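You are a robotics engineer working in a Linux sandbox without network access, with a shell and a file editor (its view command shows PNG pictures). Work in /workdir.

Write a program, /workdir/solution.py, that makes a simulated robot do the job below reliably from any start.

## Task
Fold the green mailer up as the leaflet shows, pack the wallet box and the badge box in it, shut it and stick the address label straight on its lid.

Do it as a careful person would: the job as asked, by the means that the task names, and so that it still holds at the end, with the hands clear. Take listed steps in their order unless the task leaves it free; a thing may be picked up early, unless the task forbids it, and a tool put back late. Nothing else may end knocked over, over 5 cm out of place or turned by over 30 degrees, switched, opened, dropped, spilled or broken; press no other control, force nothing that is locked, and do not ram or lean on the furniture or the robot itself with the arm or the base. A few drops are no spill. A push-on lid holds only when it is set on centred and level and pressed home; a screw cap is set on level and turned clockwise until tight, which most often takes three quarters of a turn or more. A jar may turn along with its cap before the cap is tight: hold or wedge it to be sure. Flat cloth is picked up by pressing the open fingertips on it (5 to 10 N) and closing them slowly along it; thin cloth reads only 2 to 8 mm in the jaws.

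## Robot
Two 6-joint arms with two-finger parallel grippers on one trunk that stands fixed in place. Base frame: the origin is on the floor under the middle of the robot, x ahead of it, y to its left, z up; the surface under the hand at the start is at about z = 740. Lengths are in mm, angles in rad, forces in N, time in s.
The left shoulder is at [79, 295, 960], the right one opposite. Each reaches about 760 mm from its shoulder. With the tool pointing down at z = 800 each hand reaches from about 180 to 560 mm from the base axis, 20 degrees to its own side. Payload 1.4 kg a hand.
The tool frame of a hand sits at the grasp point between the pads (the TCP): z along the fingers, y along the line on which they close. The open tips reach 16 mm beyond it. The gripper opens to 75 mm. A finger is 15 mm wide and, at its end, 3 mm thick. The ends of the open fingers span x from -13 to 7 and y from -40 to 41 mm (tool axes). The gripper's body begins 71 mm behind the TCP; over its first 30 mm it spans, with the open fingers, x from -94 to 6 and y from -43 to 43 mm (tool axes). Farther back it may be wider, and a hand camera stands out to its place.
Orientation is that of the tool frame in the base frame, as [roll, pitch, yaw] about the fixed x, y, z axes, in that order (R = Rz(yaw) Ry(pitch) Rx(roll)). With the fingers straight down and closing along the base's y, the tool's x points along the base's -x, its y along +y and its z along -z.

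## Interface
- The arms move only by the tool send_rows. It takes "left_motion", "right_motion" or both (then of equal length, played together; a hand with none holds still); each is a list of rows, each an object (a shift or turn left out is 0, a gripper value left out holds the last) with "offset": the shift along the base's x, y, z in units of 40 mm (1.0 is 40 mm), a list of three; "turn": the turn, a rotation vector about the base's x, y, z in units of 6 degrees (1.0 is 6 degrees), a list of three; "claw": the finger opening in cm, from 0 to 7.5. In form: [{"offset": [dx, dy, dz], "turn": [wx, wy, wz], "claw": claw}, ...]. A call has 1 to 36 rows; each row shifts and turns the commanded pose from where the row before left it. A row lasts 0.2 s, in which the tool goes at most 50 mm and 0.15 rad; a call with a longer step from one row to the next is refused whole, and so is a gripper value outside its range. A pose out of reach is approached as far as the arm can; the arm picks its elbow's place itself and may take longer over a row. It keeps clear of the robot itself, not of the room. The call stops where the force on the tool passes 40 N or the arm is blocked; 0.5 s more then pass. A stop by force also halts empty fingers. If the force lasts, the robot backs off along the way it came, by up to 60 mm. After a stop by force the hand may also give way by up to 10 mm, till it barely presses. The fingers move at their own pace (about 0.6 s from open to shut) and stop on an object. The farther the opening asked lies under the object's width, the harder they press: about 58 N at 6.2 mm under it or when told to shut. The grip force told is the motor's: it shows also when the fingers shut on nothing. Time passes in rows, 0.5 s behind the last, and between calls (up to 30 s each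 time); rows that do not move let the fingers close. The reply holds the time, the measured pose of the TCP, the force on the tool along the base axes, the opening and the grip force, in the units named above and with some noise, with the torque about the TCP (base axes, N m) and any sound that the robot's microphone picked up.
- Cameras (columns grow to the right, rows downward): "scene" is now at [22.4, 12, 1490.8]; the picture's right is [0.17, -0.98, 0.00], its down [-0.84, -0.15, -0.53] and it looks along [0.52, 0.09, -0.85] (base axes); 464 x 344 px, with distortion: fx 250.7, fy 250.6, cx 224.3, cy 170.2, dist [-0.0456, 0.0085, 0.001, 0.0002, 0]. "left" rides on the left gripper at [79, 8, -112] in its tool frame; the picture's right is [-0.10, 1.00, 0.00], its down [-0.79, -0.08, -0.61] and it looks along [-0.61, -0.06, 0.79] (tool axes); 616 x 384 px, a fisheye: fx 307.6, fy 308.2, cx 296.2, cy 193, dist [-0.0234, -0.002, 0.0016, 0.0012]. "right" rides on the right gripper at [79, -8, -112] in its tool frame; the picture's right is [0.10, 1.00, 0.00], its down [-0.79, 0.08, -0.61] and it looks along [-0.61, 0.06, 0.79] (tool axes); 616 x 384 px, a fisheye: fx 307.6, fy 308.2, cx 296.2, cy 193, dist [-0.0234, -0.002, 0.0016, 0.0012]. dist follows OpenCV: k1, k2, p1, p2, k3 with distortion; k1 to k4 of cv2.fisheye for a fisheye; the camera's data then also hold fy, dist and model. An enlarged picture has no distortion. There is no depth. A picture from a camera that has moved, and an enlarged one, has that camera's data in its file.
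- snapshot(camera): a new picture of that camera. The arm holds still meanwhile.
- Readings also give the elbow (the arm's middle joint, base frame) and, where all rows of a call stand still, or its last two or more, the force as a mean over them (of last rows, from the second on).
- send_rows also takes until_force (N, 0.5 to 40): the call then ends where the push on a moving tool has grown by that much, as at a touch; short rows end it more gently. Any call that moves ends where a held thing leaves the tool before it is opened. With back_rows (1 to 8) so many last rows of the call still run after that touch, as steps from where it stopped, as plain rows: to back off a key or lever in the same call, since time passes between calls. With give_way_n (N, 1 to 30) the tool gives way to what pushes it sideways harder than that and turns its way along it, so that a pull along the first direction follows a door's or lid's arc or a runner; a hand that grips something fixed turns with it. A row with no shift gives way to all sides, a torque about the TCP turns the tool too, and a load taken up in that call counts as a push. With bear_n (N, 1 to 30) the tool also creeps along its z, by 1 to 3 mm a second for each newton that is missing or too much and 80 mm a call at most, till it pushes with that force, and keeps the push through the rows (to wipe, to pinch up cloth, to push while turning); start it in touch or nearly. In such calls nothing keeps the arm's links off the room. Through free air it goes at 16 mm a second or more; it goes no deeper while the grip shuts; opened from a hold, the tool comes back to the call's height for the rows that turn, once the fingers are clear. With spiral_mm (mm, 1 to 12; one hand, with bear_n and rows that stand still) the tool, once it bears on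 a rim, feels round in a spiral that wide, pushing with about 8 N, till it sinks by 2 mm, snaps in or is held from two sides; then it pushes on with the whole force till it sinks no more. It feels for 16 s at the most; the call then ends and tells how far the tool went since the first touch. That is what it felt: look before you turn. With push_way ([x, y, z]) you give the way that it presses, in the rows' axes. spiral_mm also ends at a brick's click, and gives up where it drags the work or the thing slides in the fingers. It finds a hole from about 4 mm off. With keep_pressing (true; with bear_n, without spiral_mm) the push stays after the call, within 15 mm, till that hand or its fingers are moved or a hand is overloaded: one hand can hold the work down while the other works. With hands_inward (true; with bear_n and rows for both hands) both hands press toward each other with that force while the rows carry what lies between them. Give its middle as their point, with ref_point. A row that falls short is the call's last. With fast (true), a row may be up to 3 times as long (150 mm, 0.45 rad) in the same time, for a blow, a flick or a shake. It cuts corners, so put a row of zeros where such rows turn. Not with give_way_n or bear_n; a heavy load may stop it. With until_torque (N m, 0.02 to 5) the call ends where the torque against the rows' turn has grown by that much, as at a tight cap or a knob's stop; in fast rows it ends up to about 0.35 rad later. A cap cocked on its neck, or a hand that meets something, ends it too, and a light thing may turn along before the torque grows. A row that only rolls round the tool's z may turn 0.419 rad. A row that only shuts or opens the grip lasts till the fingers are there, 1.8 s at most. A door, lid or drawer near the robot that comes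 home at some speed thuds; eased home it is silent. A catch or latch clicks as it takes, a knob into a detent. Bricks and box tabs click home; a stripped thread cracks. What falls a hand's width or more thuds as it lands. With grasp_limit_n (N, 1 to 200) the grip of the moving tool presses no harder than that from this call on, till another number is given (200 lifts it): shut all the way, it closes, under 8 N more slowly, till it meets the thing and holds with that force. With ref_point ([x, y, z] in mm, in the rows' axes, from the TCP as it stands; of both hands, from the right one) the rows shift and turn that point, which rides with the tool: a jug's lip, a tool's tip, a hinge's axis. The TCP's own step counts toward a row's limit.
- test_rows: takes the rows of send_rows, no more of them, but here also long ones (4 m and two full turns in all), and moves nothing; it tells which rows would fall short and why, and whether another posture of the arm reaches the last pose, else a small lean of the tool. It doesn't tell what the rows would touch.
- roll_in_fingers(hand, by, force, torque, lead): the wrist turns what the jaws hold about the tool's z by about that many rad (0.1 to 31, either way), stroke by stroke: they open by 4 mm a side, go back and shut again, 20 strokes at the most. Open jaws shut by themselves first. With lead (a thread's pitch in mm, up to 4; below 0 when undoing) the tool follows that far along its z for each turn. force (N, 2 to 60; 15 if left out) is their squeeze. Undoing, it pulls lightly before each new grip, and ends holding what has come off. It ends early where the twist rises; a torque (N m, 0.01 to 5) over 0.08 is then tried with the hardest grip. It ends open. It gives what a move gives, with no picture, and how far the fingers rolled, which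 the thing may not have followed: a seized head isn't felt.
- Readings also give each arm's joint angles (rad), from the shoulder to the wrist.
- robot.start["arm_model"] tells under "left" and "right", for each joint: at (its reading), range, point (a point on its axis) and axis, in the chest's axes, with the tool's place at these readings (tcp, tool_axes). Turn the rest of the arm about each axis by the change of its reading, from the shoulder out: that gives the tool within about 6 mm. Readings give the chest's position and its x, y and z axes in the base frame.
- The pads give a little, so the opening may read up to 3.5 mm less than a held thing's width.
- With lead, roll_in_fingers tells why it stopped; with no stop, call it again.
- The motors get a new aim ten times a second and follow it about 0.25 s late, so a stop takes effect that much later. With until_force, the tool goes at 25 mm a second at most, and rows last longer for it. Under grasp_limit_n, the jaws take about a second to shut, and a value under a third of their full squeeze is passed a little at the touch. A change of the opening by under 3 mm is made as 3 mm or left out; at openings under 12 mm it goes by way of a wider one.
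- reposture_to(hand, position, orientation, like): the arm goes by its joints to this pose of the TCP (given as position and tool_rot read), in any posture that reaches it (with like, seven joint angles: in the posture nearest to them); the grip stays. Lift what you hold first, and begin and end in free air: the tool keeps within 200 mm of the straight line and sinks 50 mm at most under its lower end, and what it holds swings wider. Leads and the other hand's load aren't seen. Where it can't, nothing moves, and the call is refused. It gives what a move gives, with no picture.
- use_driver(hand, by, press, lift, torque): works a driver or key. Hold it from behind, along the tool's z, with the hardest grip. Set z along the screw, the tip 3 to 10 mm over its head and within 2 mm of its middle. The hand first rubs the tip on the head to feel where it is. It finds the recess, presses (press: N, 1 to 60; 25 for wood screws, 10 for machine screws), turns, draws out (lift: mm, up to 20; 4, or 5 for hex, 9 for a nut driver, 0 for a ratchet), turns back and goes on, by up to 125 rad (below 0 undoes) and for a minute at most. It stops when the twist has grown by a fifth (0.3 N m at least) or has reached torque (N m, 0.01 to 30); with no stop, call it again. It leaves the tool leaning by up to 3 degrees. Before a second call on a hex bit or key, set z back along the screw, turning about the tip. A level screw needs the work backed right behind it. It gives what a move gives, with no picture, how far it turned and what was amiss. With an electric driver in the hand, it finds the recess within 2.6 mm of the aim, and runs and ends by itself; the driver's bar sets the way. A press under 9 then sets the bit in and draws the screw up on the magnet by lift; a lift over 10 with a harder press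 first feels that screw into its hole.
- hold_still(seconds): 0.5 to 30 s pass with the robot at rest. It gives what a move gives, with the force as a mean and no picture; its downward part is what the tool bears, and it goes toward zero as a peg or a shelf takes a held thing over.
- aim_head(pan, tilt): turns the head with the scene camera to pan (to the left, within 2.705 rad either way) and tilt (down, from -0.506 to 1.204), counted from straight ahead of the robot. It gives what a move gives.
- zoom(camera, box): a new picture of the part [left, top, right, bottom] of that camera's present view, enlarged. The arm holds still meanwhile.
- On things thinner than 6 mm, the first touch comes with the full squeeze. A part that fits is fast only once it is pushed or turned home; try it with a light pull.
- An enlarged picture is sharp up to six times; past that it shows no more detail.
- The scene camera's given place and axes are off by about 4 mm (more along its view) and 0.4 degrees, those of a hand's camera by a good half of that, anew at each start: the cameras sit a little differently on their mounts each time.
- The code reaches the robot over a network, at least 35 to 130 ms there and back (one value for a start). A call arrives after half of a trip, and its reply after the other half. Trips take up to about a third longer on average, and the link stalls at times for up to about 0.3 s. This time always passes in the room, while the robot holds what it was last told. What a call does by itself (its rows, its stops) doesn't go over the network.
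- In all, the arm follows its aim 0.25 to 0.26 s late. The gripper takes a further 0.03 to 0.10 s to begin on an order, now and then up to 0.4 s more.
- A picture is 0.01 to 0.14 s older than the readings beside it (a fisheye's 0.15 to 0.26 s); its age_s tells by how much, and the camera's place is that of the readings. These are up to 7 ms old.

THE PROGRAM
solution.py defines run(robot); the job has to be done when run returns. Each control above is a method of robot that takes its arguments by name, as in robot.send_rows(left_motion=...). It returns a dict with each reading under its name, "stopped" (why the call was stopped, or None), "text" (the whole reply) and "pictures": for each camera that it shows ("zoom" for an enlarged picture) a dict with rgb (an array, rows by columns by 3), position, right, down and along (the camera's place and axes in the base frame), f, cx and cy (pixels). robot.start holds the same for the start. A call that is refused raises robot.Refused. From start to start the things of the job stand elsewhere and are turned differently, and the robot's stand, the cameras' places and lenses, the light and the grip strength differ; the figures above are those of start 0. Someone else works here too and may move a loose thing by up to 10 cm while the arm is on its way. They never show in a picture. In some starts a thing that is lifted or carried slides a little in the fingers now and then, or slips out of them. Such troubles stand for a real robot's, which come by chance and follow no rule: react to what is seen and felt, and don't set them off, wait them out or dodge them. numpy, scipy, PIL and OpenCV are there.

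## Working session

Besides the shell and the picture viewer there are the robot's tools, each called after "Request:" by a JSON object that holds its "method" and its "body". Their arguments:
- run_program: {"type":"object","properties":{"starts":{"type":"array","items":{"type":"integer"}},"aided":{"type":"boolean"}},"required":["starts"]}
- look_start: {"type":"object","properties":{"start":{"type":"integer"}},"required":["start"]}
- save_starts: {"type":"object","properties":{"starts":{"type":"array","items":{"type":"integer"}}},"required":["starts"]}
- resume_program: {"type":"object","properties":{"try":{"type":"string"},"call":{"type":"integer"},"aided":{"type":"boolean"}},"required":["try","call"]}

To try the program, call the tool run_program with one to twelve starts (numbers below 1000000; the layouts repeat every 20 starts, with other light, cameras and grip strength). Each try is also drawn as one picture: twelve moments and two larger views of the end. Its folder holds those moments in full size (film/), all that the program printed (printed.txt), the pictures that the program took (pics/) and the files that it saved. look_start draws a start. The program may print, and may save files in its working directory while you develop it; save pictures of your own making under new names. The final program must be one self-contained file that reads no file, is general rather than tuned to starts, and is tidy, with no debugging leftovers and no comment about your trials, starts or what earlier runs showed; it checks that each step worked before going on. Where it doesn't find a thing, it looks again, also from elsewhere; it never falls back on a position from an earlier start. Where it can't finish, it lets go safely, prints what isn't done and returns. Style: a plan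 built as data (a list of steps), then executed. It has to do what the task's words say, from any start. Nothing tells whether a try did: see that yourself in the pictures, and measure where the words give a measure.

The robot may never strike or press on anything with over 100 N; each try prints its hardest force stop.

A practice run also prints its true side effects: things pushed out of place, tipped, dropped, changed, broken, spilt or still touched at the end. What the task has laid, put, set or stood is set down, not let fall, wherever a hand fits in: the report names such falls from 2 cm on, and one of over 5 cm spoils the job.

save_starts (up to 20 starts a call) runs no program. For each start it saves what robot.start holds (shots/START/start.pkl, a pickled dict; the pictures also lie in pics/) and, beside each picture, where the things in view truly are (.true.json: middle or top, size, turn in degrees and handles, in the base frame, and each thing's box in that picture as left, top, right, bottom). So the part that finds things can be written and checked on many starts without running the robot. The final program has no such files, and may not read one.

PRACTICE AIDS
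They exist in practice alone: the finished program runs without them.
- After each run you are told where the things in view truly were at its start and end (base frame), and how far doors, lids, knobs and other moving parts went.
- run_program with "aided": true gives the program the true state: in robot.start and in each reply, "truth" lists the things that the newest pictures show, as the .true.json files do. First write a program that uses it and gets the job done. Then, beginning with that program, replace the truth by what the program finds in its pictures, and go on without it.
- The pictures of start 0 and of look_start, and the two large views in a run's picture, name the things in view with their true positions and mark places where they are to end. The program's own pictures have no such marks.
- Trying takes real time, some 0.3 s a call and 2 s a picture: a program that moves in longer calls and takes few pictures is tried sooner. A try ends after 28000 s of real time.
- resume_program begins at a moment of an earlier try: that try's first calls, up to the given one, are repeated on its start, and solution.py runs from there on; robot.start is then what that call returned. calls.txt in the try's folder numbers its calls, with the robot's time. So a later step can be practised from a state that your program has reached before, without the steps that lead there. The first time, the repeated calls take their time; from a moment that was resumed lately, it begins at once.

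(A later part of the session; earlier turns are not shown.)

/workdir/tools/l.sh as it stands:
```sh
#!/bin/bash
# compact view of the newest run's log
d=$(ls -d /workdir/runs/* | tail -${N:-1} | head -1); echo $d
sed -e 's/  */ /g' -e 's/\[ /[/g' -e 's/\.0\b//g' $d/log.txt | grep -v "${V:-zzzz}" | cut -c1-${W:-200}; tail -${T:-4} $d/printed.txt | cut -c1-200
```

Request:
{"method": "resume_program", "body": {"try": "050_start14", "call": 230, "aided": true}}

```text
start 14: the program crashed; ended at 733 s after 9 calls; force stops 0; side effects: order box is still touched; order box left side is still touched; order box left inner is still touched; picture: runs/051_start14/film.png
truly, at the start (base frame, mm): green mailer middle [406.0, 57.0, 741.0], turned -88.0 degrees; wallet box middle [450.0, 349.0, 749.0], turned -94.0 degrees; green mailer inside top [410.0, 58.0, 743.0], turned -88.0 degrees; badge box middle [563.0, 351.0, 748.0], turned -160.0 degrees; address label middle [511.0, -311.0, 815.0], turned -75.0 degrees; green mailer right front ear middle [331.0, -48.0, 741.0], turned to -0.0 degrees (shut 90.0, open 0.0); green mailer front wall middle [326.0, 54.0, 741.0], turned to 0.0 degrees (shut 90.0, open 0.0); green mailer right outer wall middle [410.0, -56.0, 741.0], turned to -0.0 degrees (shut 90.0, open 0.0); green mailer right wall top middle [412.0, -88.0, 741.0], turned to -0.0 degrees (shut 90.0, open 0.0); green mailer right inner wall middle [413.0, -120.0, 741.0], turned to -0.0 degrees (shut 90.0, open 0.0); green mailer right back ear middle [490.0, -42.0, 741.0], turned to 0.0 degrees (shut 90.0, open 0.0); green mailer left front ear middle [323.0, 157.0, 741.0], turned to -0.0 degrees (shut 90.0, open 0.0); green mailer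 back wall middle [487.0, 60.0, 741.0], turned to -0.0 degrees (shut 90.0, open 0.0); green mailer left outer wall middle [402.0, 170.0, 741.0], turned to -0.0 degrees (shut 90.0, open 0.0); green mailer left wall top middle [401.0, 203.0, 741.0], turned to -0.0 degrees (shut 90.0, open 0.0); green mailer right lid wing middle [570.0, -30.0, 741.0], turned to 0.0 degrees (shut 90.0, open 0.0)
truly, at the end (base frame, mm): green mailer middle [415.0, 6.0, 741.0], turned -92.0 degrees; wallet box middle [450.0, 349.0, 749.0], turned -94.0 degrees; green mailer inside top [419.0, 6.0, 743.0], turned -92.0 degrees; badge box middle [563.0, 351.0, 748.0], turned -160.0 degrees; address label middle [511.0, -311.0, 815.0], turned -75.0 degrees; green mailer left wall top middle [418.0, 87.0, 803.0], turned to 49.9 degrees (shut 90.0, open 0.0); green mailer left inner wall middle [417.0, 76.0, 778.0], turned to 112.4 degrees (shut 90.0, open 0.0); green mailer left outer wall middle [418.0, 89.0, 771.0], turned to 89.6 degrees (shut 90.0, open 0.0); green mailer left front ear middle [382.0, 87.0, 774.0], turned to 89.3 degrees (shut 90.0, open 0.0); green mailer left back ear middle [459.0, 84.0, 776.0], turned to 89.5 degrees (shut 90.0, open 0.0); green mailer right front ear middle [375.0, -78.0, 774.0], turned to 76.3 degrees (shut 90.0, open 0.0); green mailer right back ear middle [453.0, -80.0, 776.0], turned to 79.1 degrees (shut 90.0, open 0.0); green mailer front wall middle [356.0, 8.0, 770.0], turned to 76.8 degrees (shut 90.0, open 0.0); green mailer right outer wall middle [410.0, -107.0, 742.0], turned to 0.1 degrees (shut 90.0, open 0.0); green mailer back wall middle [477.0, 3.0, 769.0], turned to 67.3 degrees (shut 90.0, open 0.0); green mailer right wall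 top middle [409.0, -140.0, 742.0], turned to -0.5 degrees (shut 90.0, open 0.0)
truly, parts that move: green mailer right front ear turns from 90 (shut) to 0 (open) degrees: -0 at the start, -1.3 to 129.6 on the way, 76.3 at the end; green mailer front wall turns from 90 (shut) to 0 (open) degrees: 0 at the start, 0 to 91.5 on the way, 76.8 at the end; green mailer right outer wall turns from 90 (shut) to 0 (open) degrees: -0 at the start, -0 to 0.1 on the way, 0.1 at the end; green mailer right wall top turns from 90 (shut) to 0 (open) degrees: -0 at the start, -0.5 to -0 on the way, -0.5 at the end; green mailer right inner wall turns from 90 (shut) to 0 (open) degrees: -0 at the start, -0 to 0.5 on the way, 0.5 at the end; green mailer right back ear turns from 90 (shut) to 0 (open) degrees: 0 at the start, -1.2 to 134.1 on the way, 79.1 at the end; green mailer left front ear turns from 90 (shut) to 0 (open) degrees: -0 at the start, -9.4 to 131.8 on the way, 89.3 at the end; green mailer back wall turns from 90 (shut) to 0 (open) degrees: -0 at the start, -0 to 81.5 on the way, 67.3 at the end
Traceback (most recent call last):
  File "solution.py", line 1473, in run
    h.let_go('right'); store(h,'astride')
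    ~~~~~~~~^^^^^^^^^
  File "solution.py", line 1039, in let_go
    self.rig.move({side: [Mark(arm.tool(), rows=2), raised(arm.tool(), height)]}, step=12)
    ~~~~~~~~~~~~~^^^^^^^^^^^^^^^^^^^^^^^^^^^^^^^^^^^^^^^^^^^^^^^^^^^^^^^^^^^^^^^^^^^^^^^^^
  File "solution.py", line 1400, in _logged
    try: _move(rig,g,step,**o)
         ~~~~~^^^^^^^^^^^^^^^^
  File "solution.py", line 385, in move
    raise Trouble("a move was cut short: " + str(reply["stopped"] or "out of reach"))
sol.Trouble: a move was cut short: out of reach
```

```bash
cd /workdir && W=260 tools/l.sh
```

```text
/workdir/runs/051_start14
 need close the left side 0.9 cpu 2.7
232 press r 43,-8,-2 m-3,8,7 f-1,1,-23 w0 BW=68 FW=77 LBE=75 LFE=77 M=[415,6,741]-92 RBE=79 RFE=76 RIW=0 RWT=-0 t0
234 close l -77,-9,61 m7,-1,2 f1,0,-1 w64 FW=76 LBE=101 LFE=109 LIW=35 LOW=94 LWT=23
236 close l -74,-6,39 m-5,-4,-13 f0,1,-5 w16 BW=67 LBE=89 LFE=89 LIW=109 LOW=89 LWT=53
238 run l -76,-4,39 m1,-1,0 f0,-1,-1 w16 LIW=112 LWT=49
 ! 239 ['right hand out of reach, approached as far as the arm can: row 3 (row 3: the arm would meet the other arm; short by 20 mm and 0.035 rad)']
         ~~~~~^^^^^^^^^^^^^^^^
  File "solution.py", line 385, in move
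    raise Trouble("a move was cut short: " + str(reply["stopped"] or "out of reach"))
sol.Trouble: a move was cut short: out of reach
```

```bash
cd /workdir && ls && wc -l dev/*.py
```

```text
__pycache__
dev
pics
runs
shots
solution.py
start0
tools
   436 dev/a_core.py
   378 dev/a_core_v1.py
   155 dev/b_blank.py
   187 dev/c_model.py
   109 dev/c_sight.py
    42 dev/cal_dev.py
   157 dev/d_hands.py
    51 dev/dbg.py
    24 dev/e1.py
    33 dev/e10.py
    37 dev/e11.py
    14 dev/e12.py
    40 dev/e13.py
    29 dev/e14.py
     7 dev/e15.py
     8 dev/e16.py
    25 dev/e17.py
     9 dev/e18.py
    20 dev/e19.py
    34 dev/e2.py
    13 dev/e20.py
    17 dev/e21.py
     8 dev/e22.py
    25 dev/e23.py
    27 dev/e3.py
    51 dev/e4.py
    30 dev/e5.py
    36 dev/e6.py
    34 dev/e7.py
    25 dev/e8.py
    24 dev/e9.py
   254 dev/e_fold.py
    29 dev/kin0.py
    55 dev/lib0.py
    62 dev/x_dev.py
    27 dev/x_help.py
  2512 total
```

```bash
cd /workdir && cat dev/c_model.py dev/d_hands.py
```

```text
# ---------------------------------------------------------------- the mailer in space

def mailer_panels():
    """Each panel's parent, outline on the flat blank, and a point on and the way across its crease."""
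    def box(x0, x1, y0, y1):
        return [(x0, y0), (x1, y0), (x1, y1), (x0, y1)]

    panels = {
        "base": (None, box(-83.1, 83.1, -51.5, 51.5), (0, 0), (0, 1)),
        "front wall": ("base", box(-80, 80, -110.3, -51.5), (0, -51.5), (0, -1)),
        "back wall": ("base", box(-80, 80, 51.5, 111), (0, 51.5), (0, 1)),
        "lid": ("back wall", box(-72, 72, 111, 210.5), (0, 111), (0, 1)),
        "flap": ("lid", [(-67.5, 210.5), (67.5, 210.5), (67.5, 248), (61, 258), (50, 262), (-50, 262), (-61, 258),
                         (-67.5, 248)], (0, 210.5), (0, 1))}
    ear = [(79.8, 54.5), (127.3, 55.5), (127.3, 92.7), (102.5, 107), (79.8, 108.4)]
    right_half = {
        "front ear": ("front wall", [(x, -y) for x, y in ear[::-1]], (79.8, -80)),
        "back ear": ("back wall", ear, (79.8, 80)),
        "outer wall": ("base", box(83.1, 142.3, -52.7, 52.7), (83.1, 0)),
        "wall top": ("outer wall", box(142.3, 149.1, -50, 50), (142.3, 0)),
        "inner wall": ("wall top", [(149.1, -48.5), (206, -45.7), (206, 45.7), (149.1, 48.5)], (149.1, 0)),
        "wing": ("lid", [(71.5, 113), (86, 116), (100, 126), (121.7, 155), (121.7, 185.3), (71.5, 203)], (71.5, 160))}
    for side, way in (("left", -1), ("right", 1)):
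        for name, (parent, outline, (x, y)) in right_half.items():
            panels[f"{side} {name}"] = (parent if parent in panels else f"{side} {parent}",
                                        [(way * a, b) for a, b in outline[::way]], (way * x, y), (way, 0))
    return {name: (parent, np.array(outline, float), np.array([*at, CARD / 2]), np.array([*out, 0.0]))
            for name, (parent, outline, at, out) in panels.items()}


PANELS = mailer_panels()
WAY = {"left": -1, "right": 1}


class Solid:
    """A convex outline with a thickness: from low to high along the z of its frame."""

    def __init__(self, name, frame, outline, low, high):
        self.name, self.frame, self.outline, self.low, self.high = name, frame, np.array(outline, float), low, high
        edges = np.roll(self.outline, -1, 0) - self.outline
        normals = np.c_[unit(edges[:, ::-1] * (1, -1)), np.zeros(len(edges))]
        planes = np.vstack([normals, UP]) @ frame[:3, :3].T
        offsets = np.r_[(normals[:, :2] * self.outline).sum(1), (low + high) / 2] + planes @ frame[:3, 3]
        self.planes, self.offsets = planes.astype(np.float32), offsets.astype(np.float32)[:, None]

    def corners(self):
        return carry(self.frame, [(x, y, z) for z in (self.low, self.high) for x, y in self.outline])

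    def distance(self, points):
        """How far points lie outside it (roughly, near its corners)."""
        d = self.planes @ np.reshape(points, (-1, 3)).T - self.offsets
        aside, over = d[:-1].max(0), np.abs(d[-1]) - (self.high - self.low) / 2
        outside = np.sqrt(np.maximum(aside, 0) ** 2 + np.maximum(over, 0) ** 2)
        return (outside + np.minimum(np.maximum(aside, over), 0)).reshape(np.shape(points)[:-1])


def block(name, frame, size, low=0.0):
    x, y = size[0] / 2, size[1] / 2
    return Solid(name, frame, [(-x, -y), (x, -y), (x, y), (-x, y)], low, size[2])


class Mailer:
    """Where the mailer lies and how far (degrees) each crease is folded."""

    def __init__(self, place, angles=None):
        self.place, self.angles = place, {name: 0.0 for name in PANELS} | (angles or {})
        self.frames = {None: place}
        for name, (parent, _, at, out) in PANELS.items():
            self.frames[name] = self.frames[parent] @ about(at, np.cross(out, UP), self.angles[name])

    def folded(self, angles):
        return Mailer(self.place, self.angles | angles)

    def moved(self, place):
        return Mailer(place, self.angles)

    def at(self, panel, x, y, z=CARD / 2):
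        """Where a point of the flat blank is now."""
        return carry(self.frames[panel], (x, y, z))

    def way(self, direction, panel="base"):
        return np.asarray(direction, float) @ self.frames[panel][:3, :3].T

    def solids(self):
        return [Solid(name, self.frames[name], outline, 0, CARD) for name, (_, outline, _, _) in PANELS.items()]


# ---------------------------------------------------------------- keeping clear

def hand_balls():
    """Balls (x, y, z, radius) in the tool frame that fill one shut finger, and those that fill the rest of a hand."""
    finger = []
    for z in (15, 8, 0, -9, -20, -32, -45):
        radius = np.interp(z, (-45, -5, 16), (11, 3, 1.25))
        low, high = np.interp(z, (-45, -20, 16), (-70, -38, -4)) + 1.4 * radius, 7 - radius
        finger += [(x, radius, z, radius) for x in np.linspace(low, high, int((high - low) / 14) + 2)]
    body = [(x, y, -72, 17) for x in (-9, -44, -78) for y in (-28, 0, 28)]
    body += [(-44, 0, -105, 31), (-44, 0, -135, 31), (-44, 0, -166, 36), (8, 0, -122, 10), (32, 0, -122, 10),
             (56, 0, -122, 10), (84, 0, -121, 22)]
    return np.array(finger), np.array(body, float)


FINGER, BODY = hand_balls()
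FINGERS = 2 * len(FINGER)
ARM_RADII = np.array([35, 40, 36, 36, 38, 48, 42, 42])
RADII = np.r_[FINGER[:, 3], FINGER[:, 3], BODY[:, 3], ARM_RADII]
# The gap wanted around each ball: small near the fingertips, which are meant to touch things.
WANTED = np.r_[np.tile(0.2 * np.linalg.norm(FINGER[:, :3] - TIP, axis=1), 2).clip(0, 10),
               [12] * len(BODY), [15] * len(ARM_RADII)]
TOP = block("table", pose(), (4000, 4000, TABLE))
ROBOT = [block("robot", pose((0, 0, 0)), (312, 860, 905), low=850)] + \
        [block("robot", pose((60, y, 0)), (90, 90, 1000), low=880) for y in (-300, 300)]
COARSE = np.r_[0:FINGERS:3, FINGERS:len(RADII)]
AMPLE = 1.5


def balls(arm, tools, width):
    """The middles of the balls that fill an arm, for tool poses and an opening."""
    own = np.vstack([(FINGER[:, :3] + (0, width / 2, 0)) * (1, way, 1) for way in (1, -1)] + [BODY[:, :3]])
    root, elbow, knuckle, _, motor = np.moveaxis(arm.forward(arm.solve(tools)[0])[1], -2, 0)
    links = [motor] + [knuckle + (elbow - knuckle) * t for t in np.linspace(0, 1, 5)]
    links += [elbow + (root - elbow) * t for t in (0.3, 0.6)]
    return np.concatenate([carry(tools, own), np.stack(links, -2)], -2)


def filling(arm, tools, width=0.0):
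    """Balls (x, y, z, radius) that fill an arm in all of some poses."""
    points = balls(arm, tools, width)[..., COARSE, :].reshape(-1, 3)
    return np.c_[points, np.resize(RADII[COARSE], len(points))]


def ease(arm, tools, width, solids, touched=(), tips=False, other=None):
    """How easily an arm takes tool poses: 1 where joints and gaps have the room wanted, below 0 where they lack it.

    The fingers may meet the solids named in touched, and with tips their ends may meet anything.
    other is the other arm's filling."""
    shape, tools = tools.shape[:-2], tools.reshape(-1, 4, 4)
    score = np.minimum(arm.solve(tools)[1] / 0.2, AMPLE)
    left = np.flatnonzero(score > -0.5)
    points = np.swapaxes(balls(arm, tools[left], width), 0, 1).astype(np.float32)
    wanted = WANTED if tips else np.maximum(WANTED, 10)
    for solid in [TOP, *ROBOT, *solids]:
        counted = wanted > 1.5
        counted[:FINGERS] &= solid.name not in touched
        counted[-2:] &= solid.name != "robot"
        gaps = solid.distance(points[counted]) - RADII[counted, None]
        found = (gaps / (20 if solid.name == "robot" else wanted[counted, None])).min(0)
        score[left] = np.minimum(score[left], found)
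        if tips and (found < -0.5).any():
            left, points = left[found > -0.5], points[:, found > -0.5]
    if other is not None and len(left):
        mine = points[COARSE]
        near = other[cdist(other[:, :3], mine[:, ::20].reshape(-1, 3)).min(1) < 150]
        if len(near):
            apart = (cdist(near[:, :3], mine.reshape(-1, 3)) - near[:, 3:]).min(0).reshape(mine.shape[:2])
            score[left] = np.minimum(score[left], ((apart - RADII[COARSE, None]).min(0) - 8) / 16)
    return score.reshape(shape)


def all_rotations(steepest=80):
    """Tool rotations, evenly spread, that lean from straight down by at most so many degrees."""
    rots = []
    for lean in range(0, steepest + 1, 10):
        for heading in np.linspace(0, 360, max(1, round(30 * np.sin(np.radians(lean)))), endpoint=False):
            rots += list(turn(UP, heading) @ turn((0, 1, 0), lean) @ turn(UP, np.arange(0, 360, 20) - heading)
                         @ pointing())
    return np.array(rots)


def thread(scores, rots, step=25):
    """The best chain of rotations, one for each row of scores, with no turn over step degrees between two rows."""
    usable = np.flatnonzero(scores.max(0) > min(0, scores.max(1).min() - 0.1))
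    scores, flat_rots = scores[:, usable], rots[usable].reshape(-1, 9).astype(np.float32)
    turns = np.degrees(np.arccos(np.clip((flat_rots @ flat_rots.T - 1) / 2, -1, 1)))
    turns = np.where(turns > step, 1e4, turns * 0.004)
    costs, trail = np.exp(-3 * scores.clip(-2)), []
    total = costs[0]
    for cost in costs[1:]:
        options = total[:, None] + turns
        trail.append(options.argmin(0))
        total = options.min(0) + cost
    chain = [total.argmin()]
    for back in trail[::-1]:
        chain.insert(0, back[chain[0]])
    return usable[chain], scores[np.arange(len(chain)), chain].min()


# ---------------------------------------------------------------- the hands at work

ROTATIONS = all_rotations()
OTHER = {"left": "right", "right": "left"}
ENOUGH = 0.05


class Stage(NamedTuple):
    """A moment of a push: where the fingertips are, the way they push, and the mailer's shape then."""
    tip: np.ndarray
    way: np.ndarray
    mailer: Mailer
    touched: tuple = ()
    fit: object = None


class Hands:
    """Finds poses and ways for the hands that keep clear of what is on the table."""

    def __init__(self, rig, mailer):
        self.rig, self.arms, self.mailer, self.things = rig, rig.arms, mailer, {}

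    def solids(self, mailer=None):
        return (mailer or self.mailer).solids() + list(self.things.values())

    def look(self, unsure=()):
        """See where the mailer lies and how it is folded; the creases named may be far from where they are thought."""
        expected = self.mailer
        shapes = [expected] + [expected.folded({name: angle}) for name in unsure for angle in (0, 45, 90)]
        corners = np.vstack([solid.corners() for shape in shapes for solid in shape.solids()])
        shifts = [(0, 0, 0)]
        for margin in (8, 35):
            close = self.rig.zoom("scene", self.rig.scene, corners, margin)
            guesses = [expected.moved(nudged(expected.place, np.array([x, y, 0, 0, 0, yaw]))) for x, y, yaw in shifts]
            self.mailer, misfit = Fit(close, expected, unsure).best(guesses)
            if misfit < 0.03:
                return close
            shifts = [(x, y, yaw) for x in (-60, 0, 60) for y in (-60, 0, 60) for yaw in (-0.3, 0, 0.3)]
        raise Trouble("the mailer can't be made out")

    def filled(self, side):
        arm = self.arms[side]
        return filling(arm, arm.aim, arm.width)

    def home(self, side):
        return hand((290, 410 * self.arms[side].sign, 960))

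    def travel(self, side, goal, claw=0.0):
        """Through free air to a pose, by way of poses above the start and the goal if need be."""
        arm = self.arms[side]
        stops = [arm.aim, goal, self.home(side)]
        for end in (arm.aim, goal):
            stops += [raised(end, h) for h in (40, 90, 160)] + [end @ pose((0, 0, -d)) for d in (40, 90)]
            stops += [pose(d) @ end for d in ((0, 80 * arm.sign, 30), (-60, 0, 50), (0, 130 * arm.sign, 120))]
        stops += [hand((x, y * arm.sign, z), (lean, -lean * arm.sign, -1), (-1, arm.sign, 0))
                  for x, y, z, lean in ((300, 220, 920, 0.2), (330, 120, 1000, 0.6), (430, 280, 920, 0.5))]
        q, room = arm.solve(np.array(stops))
        q = q[(room > 0.08) | (np.arange(len(q)) < 2)]
        first, second = np.triu_indices(len(q), 1)
        tools = arm.forward(np.linspace(q[first], q[second], 12, axis=1))[0]
        scores = np.minimum(*[ease(arm, tools, width, self.solids(), other=self.filled(OTHER[side]))
                              for width in (claw, arm.width)])
        lengths = np.linalg.norm(np.diff(carry(tools, TIP), axis=1), axis=-1).sum(1)
        lengths += 60 * np.abs(q[first] - q[second]).max(1)
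        costs = np.zeros((len(q), len(q)))
        costs[first, second] = 40 + lengths * (1 + 30 * np.exp(-4 * scores.clip(-2)).mean(1))
        before, route = dijkstra(costs, directed=False, indices=1, return_predecessors=True)[1], [0]
        while route[-1] != 1:
            route.append(before[route[-1]])
        marks = []
        for a, b in zip(q[route], q[route[1:]]):
            count = int(np.abs(b - a).max() / 0.085) + 2
            marks += [Mark(tool) for tool in arm.forward(np.linspace(a, b, count)[1:])[0]]
        marks[len(marks) // 3] = marks[len(marks) // 3]._replace(claw=claw)
        arm.load = np.zeros(6)
        self.rig.move({side: marks + [Mark(goal)]}, step=45)
        arm.learn_friction()

    def draw_back(self, *sides):
        for side in sides or SIDES:
            if np.linalg.norm(gap(self.arms[side].aim, self.home(side))[:3]) > 30:
                self.travel(side, self.home(side))

    def clear(self):
        """Let go of the mailer and take both hands out of the way."""
        for side in sorted(SIDES, key=lambda side: np.linalg.norm(self.arms[side].wanted)) * 3:
            arm = self.arms[side]
            try:
                if arm.tip()[2] < TABLE + 150 and (arm.adrift or np.linalg.norm(arm.wanted) > 0.5):
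                    claw = arm.width + 15 if arm.adrift and 1.5 < arm.width < 60 else None
                    self.rig.move({side: [Mark(arm.tool(), claw, rows=3), arm.tool() @ pose((0, 0, -30))]}, step=12)
                self.draw_back(side)
            except Trouble:
                continue
        for side in SIDES:
            if self.arms[side].adrift:
                self.rig.anchor(side)

    def rate(self, side, paths, widths, shapes=None, touched=(), other=None):
        """The least ease along each of several paths (paths by moments)."""
        q, room = self.arms[side].solve(paths)
        scores = np.minimum(np.minimum(room.min(1) / 0.2, (1.2 - np.abs(np.diff(q, axis=1)).max((1, 2))) / 0.3), AMPLE)
        for i, width in enumerate(np.broadcast_to(widths, paths.shape[1])):
            left = scores > -0.3
            scores[left] = np.minimum(scores[left], ease(
                self.arms[side], paths[left, i], width, self.solids(shapes and shapes[i]), touched, True, other))
        return scores

    def lay_out(self, side, stages, other=None):
        """Poses in which the shut fingertips go through the stages, and the least ease among them."""
        tools, scores = [], []
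        for stage in stages:
            reach = np.abs(stage.way @ ROTATIONS[:, :, :2]) @ (5.5, 2.5)
            tools.append(holding(ROTATIONS, TIP, stage.tip - reach[:, None] * stage.way))
            fits = np.minimum(stage.fit(ROTATIONS), AMPLE) if stage.fit else np.full(len(ROTATIONS), AMPLE)
            fits[fits > -0.5] = np.minimum(fits[fits > -0.5], ease(
                self.arms[side], tools[-1][fits > -0.5], 0, self.solids(stage.mailer), stage.touched, True, other))
            scores.append(fits)
        chain, least = thread(np.array(scores), ROTATIONS)
        return np.array(tools)[np.arange(len(chain)), chain], least

    def find_hold(self, side, spots, shapes, other, width=0):
        """The best pose in which to press on one of some spots of the blank, and its ease.

        With a width, the two fingertips press side by side, so that the blank can't turn about them."""
        rots = ROTATIONS[ROTATIONS[:, 2, 2] < -0.45]
        if width:
            rots = np.concatenate([self.mailer.place[:3, :3] @ turn(UP, yaw) @ turn((0, 1, 0), np.arange(-50, 51, 10))
                                   @ pointing() for yaw in (0, -20, 20, 180, 160, 200)])
        tools = np.concatenate([hand_on(rots, self.mailer.at("base", x, y, CARD)) for x, y in spots])
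        arm = self.arms[side]
        scores = np.minimum(ease(arm, raised(tools, 25), width, self.solids(), tips=True),
                            ease(arm, tools, width, [], tips=True, other=other))
        for shape in shapes:
            left = scores > -0.3
            scores[left] = np.minimum(scores[left], ease(arm, tools[left], width, self.solids(shape), ("base",), True))
        best = (np.minimum(scores, 1.3) - 0.4 * tools[:, 2, 2] - 0.04 * np.repeat(np.arange(len(spots)), len(rots))).argmax()
        return Mark(tools[best], width), scores[best]

    def press(self, side, hold, force=24.0):
        """Set the fingertips down and bear on them."""
        tool = hold.tool
        force = min(force, self.arms[side].strongest(tool, -UP))
        self.travel(side, raised(tool, 25), hold.claw)
        self.rig.move({side: [raised(tool, 6), Mark(tool, force=-2 * UP, rows=2),
                              Mark(tool, force=-force * UP, rows=5)]}, step=8)

    def let_go(self, side, height=25):
        arm = self.arms[side]
        self.rig.move({side: [Mark(arm.tool(), rows=2), raised(arm.tool(), height)]}, step=12)


def hand_on(rots, place):
    """Poses in which the shut fingertips rest on a level surface at a place."""
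    return holding(rots, TIP, place + (np.abs(rots[..., 2, :2]) @ (5.5, 2.5))[..., None] * UP)
```

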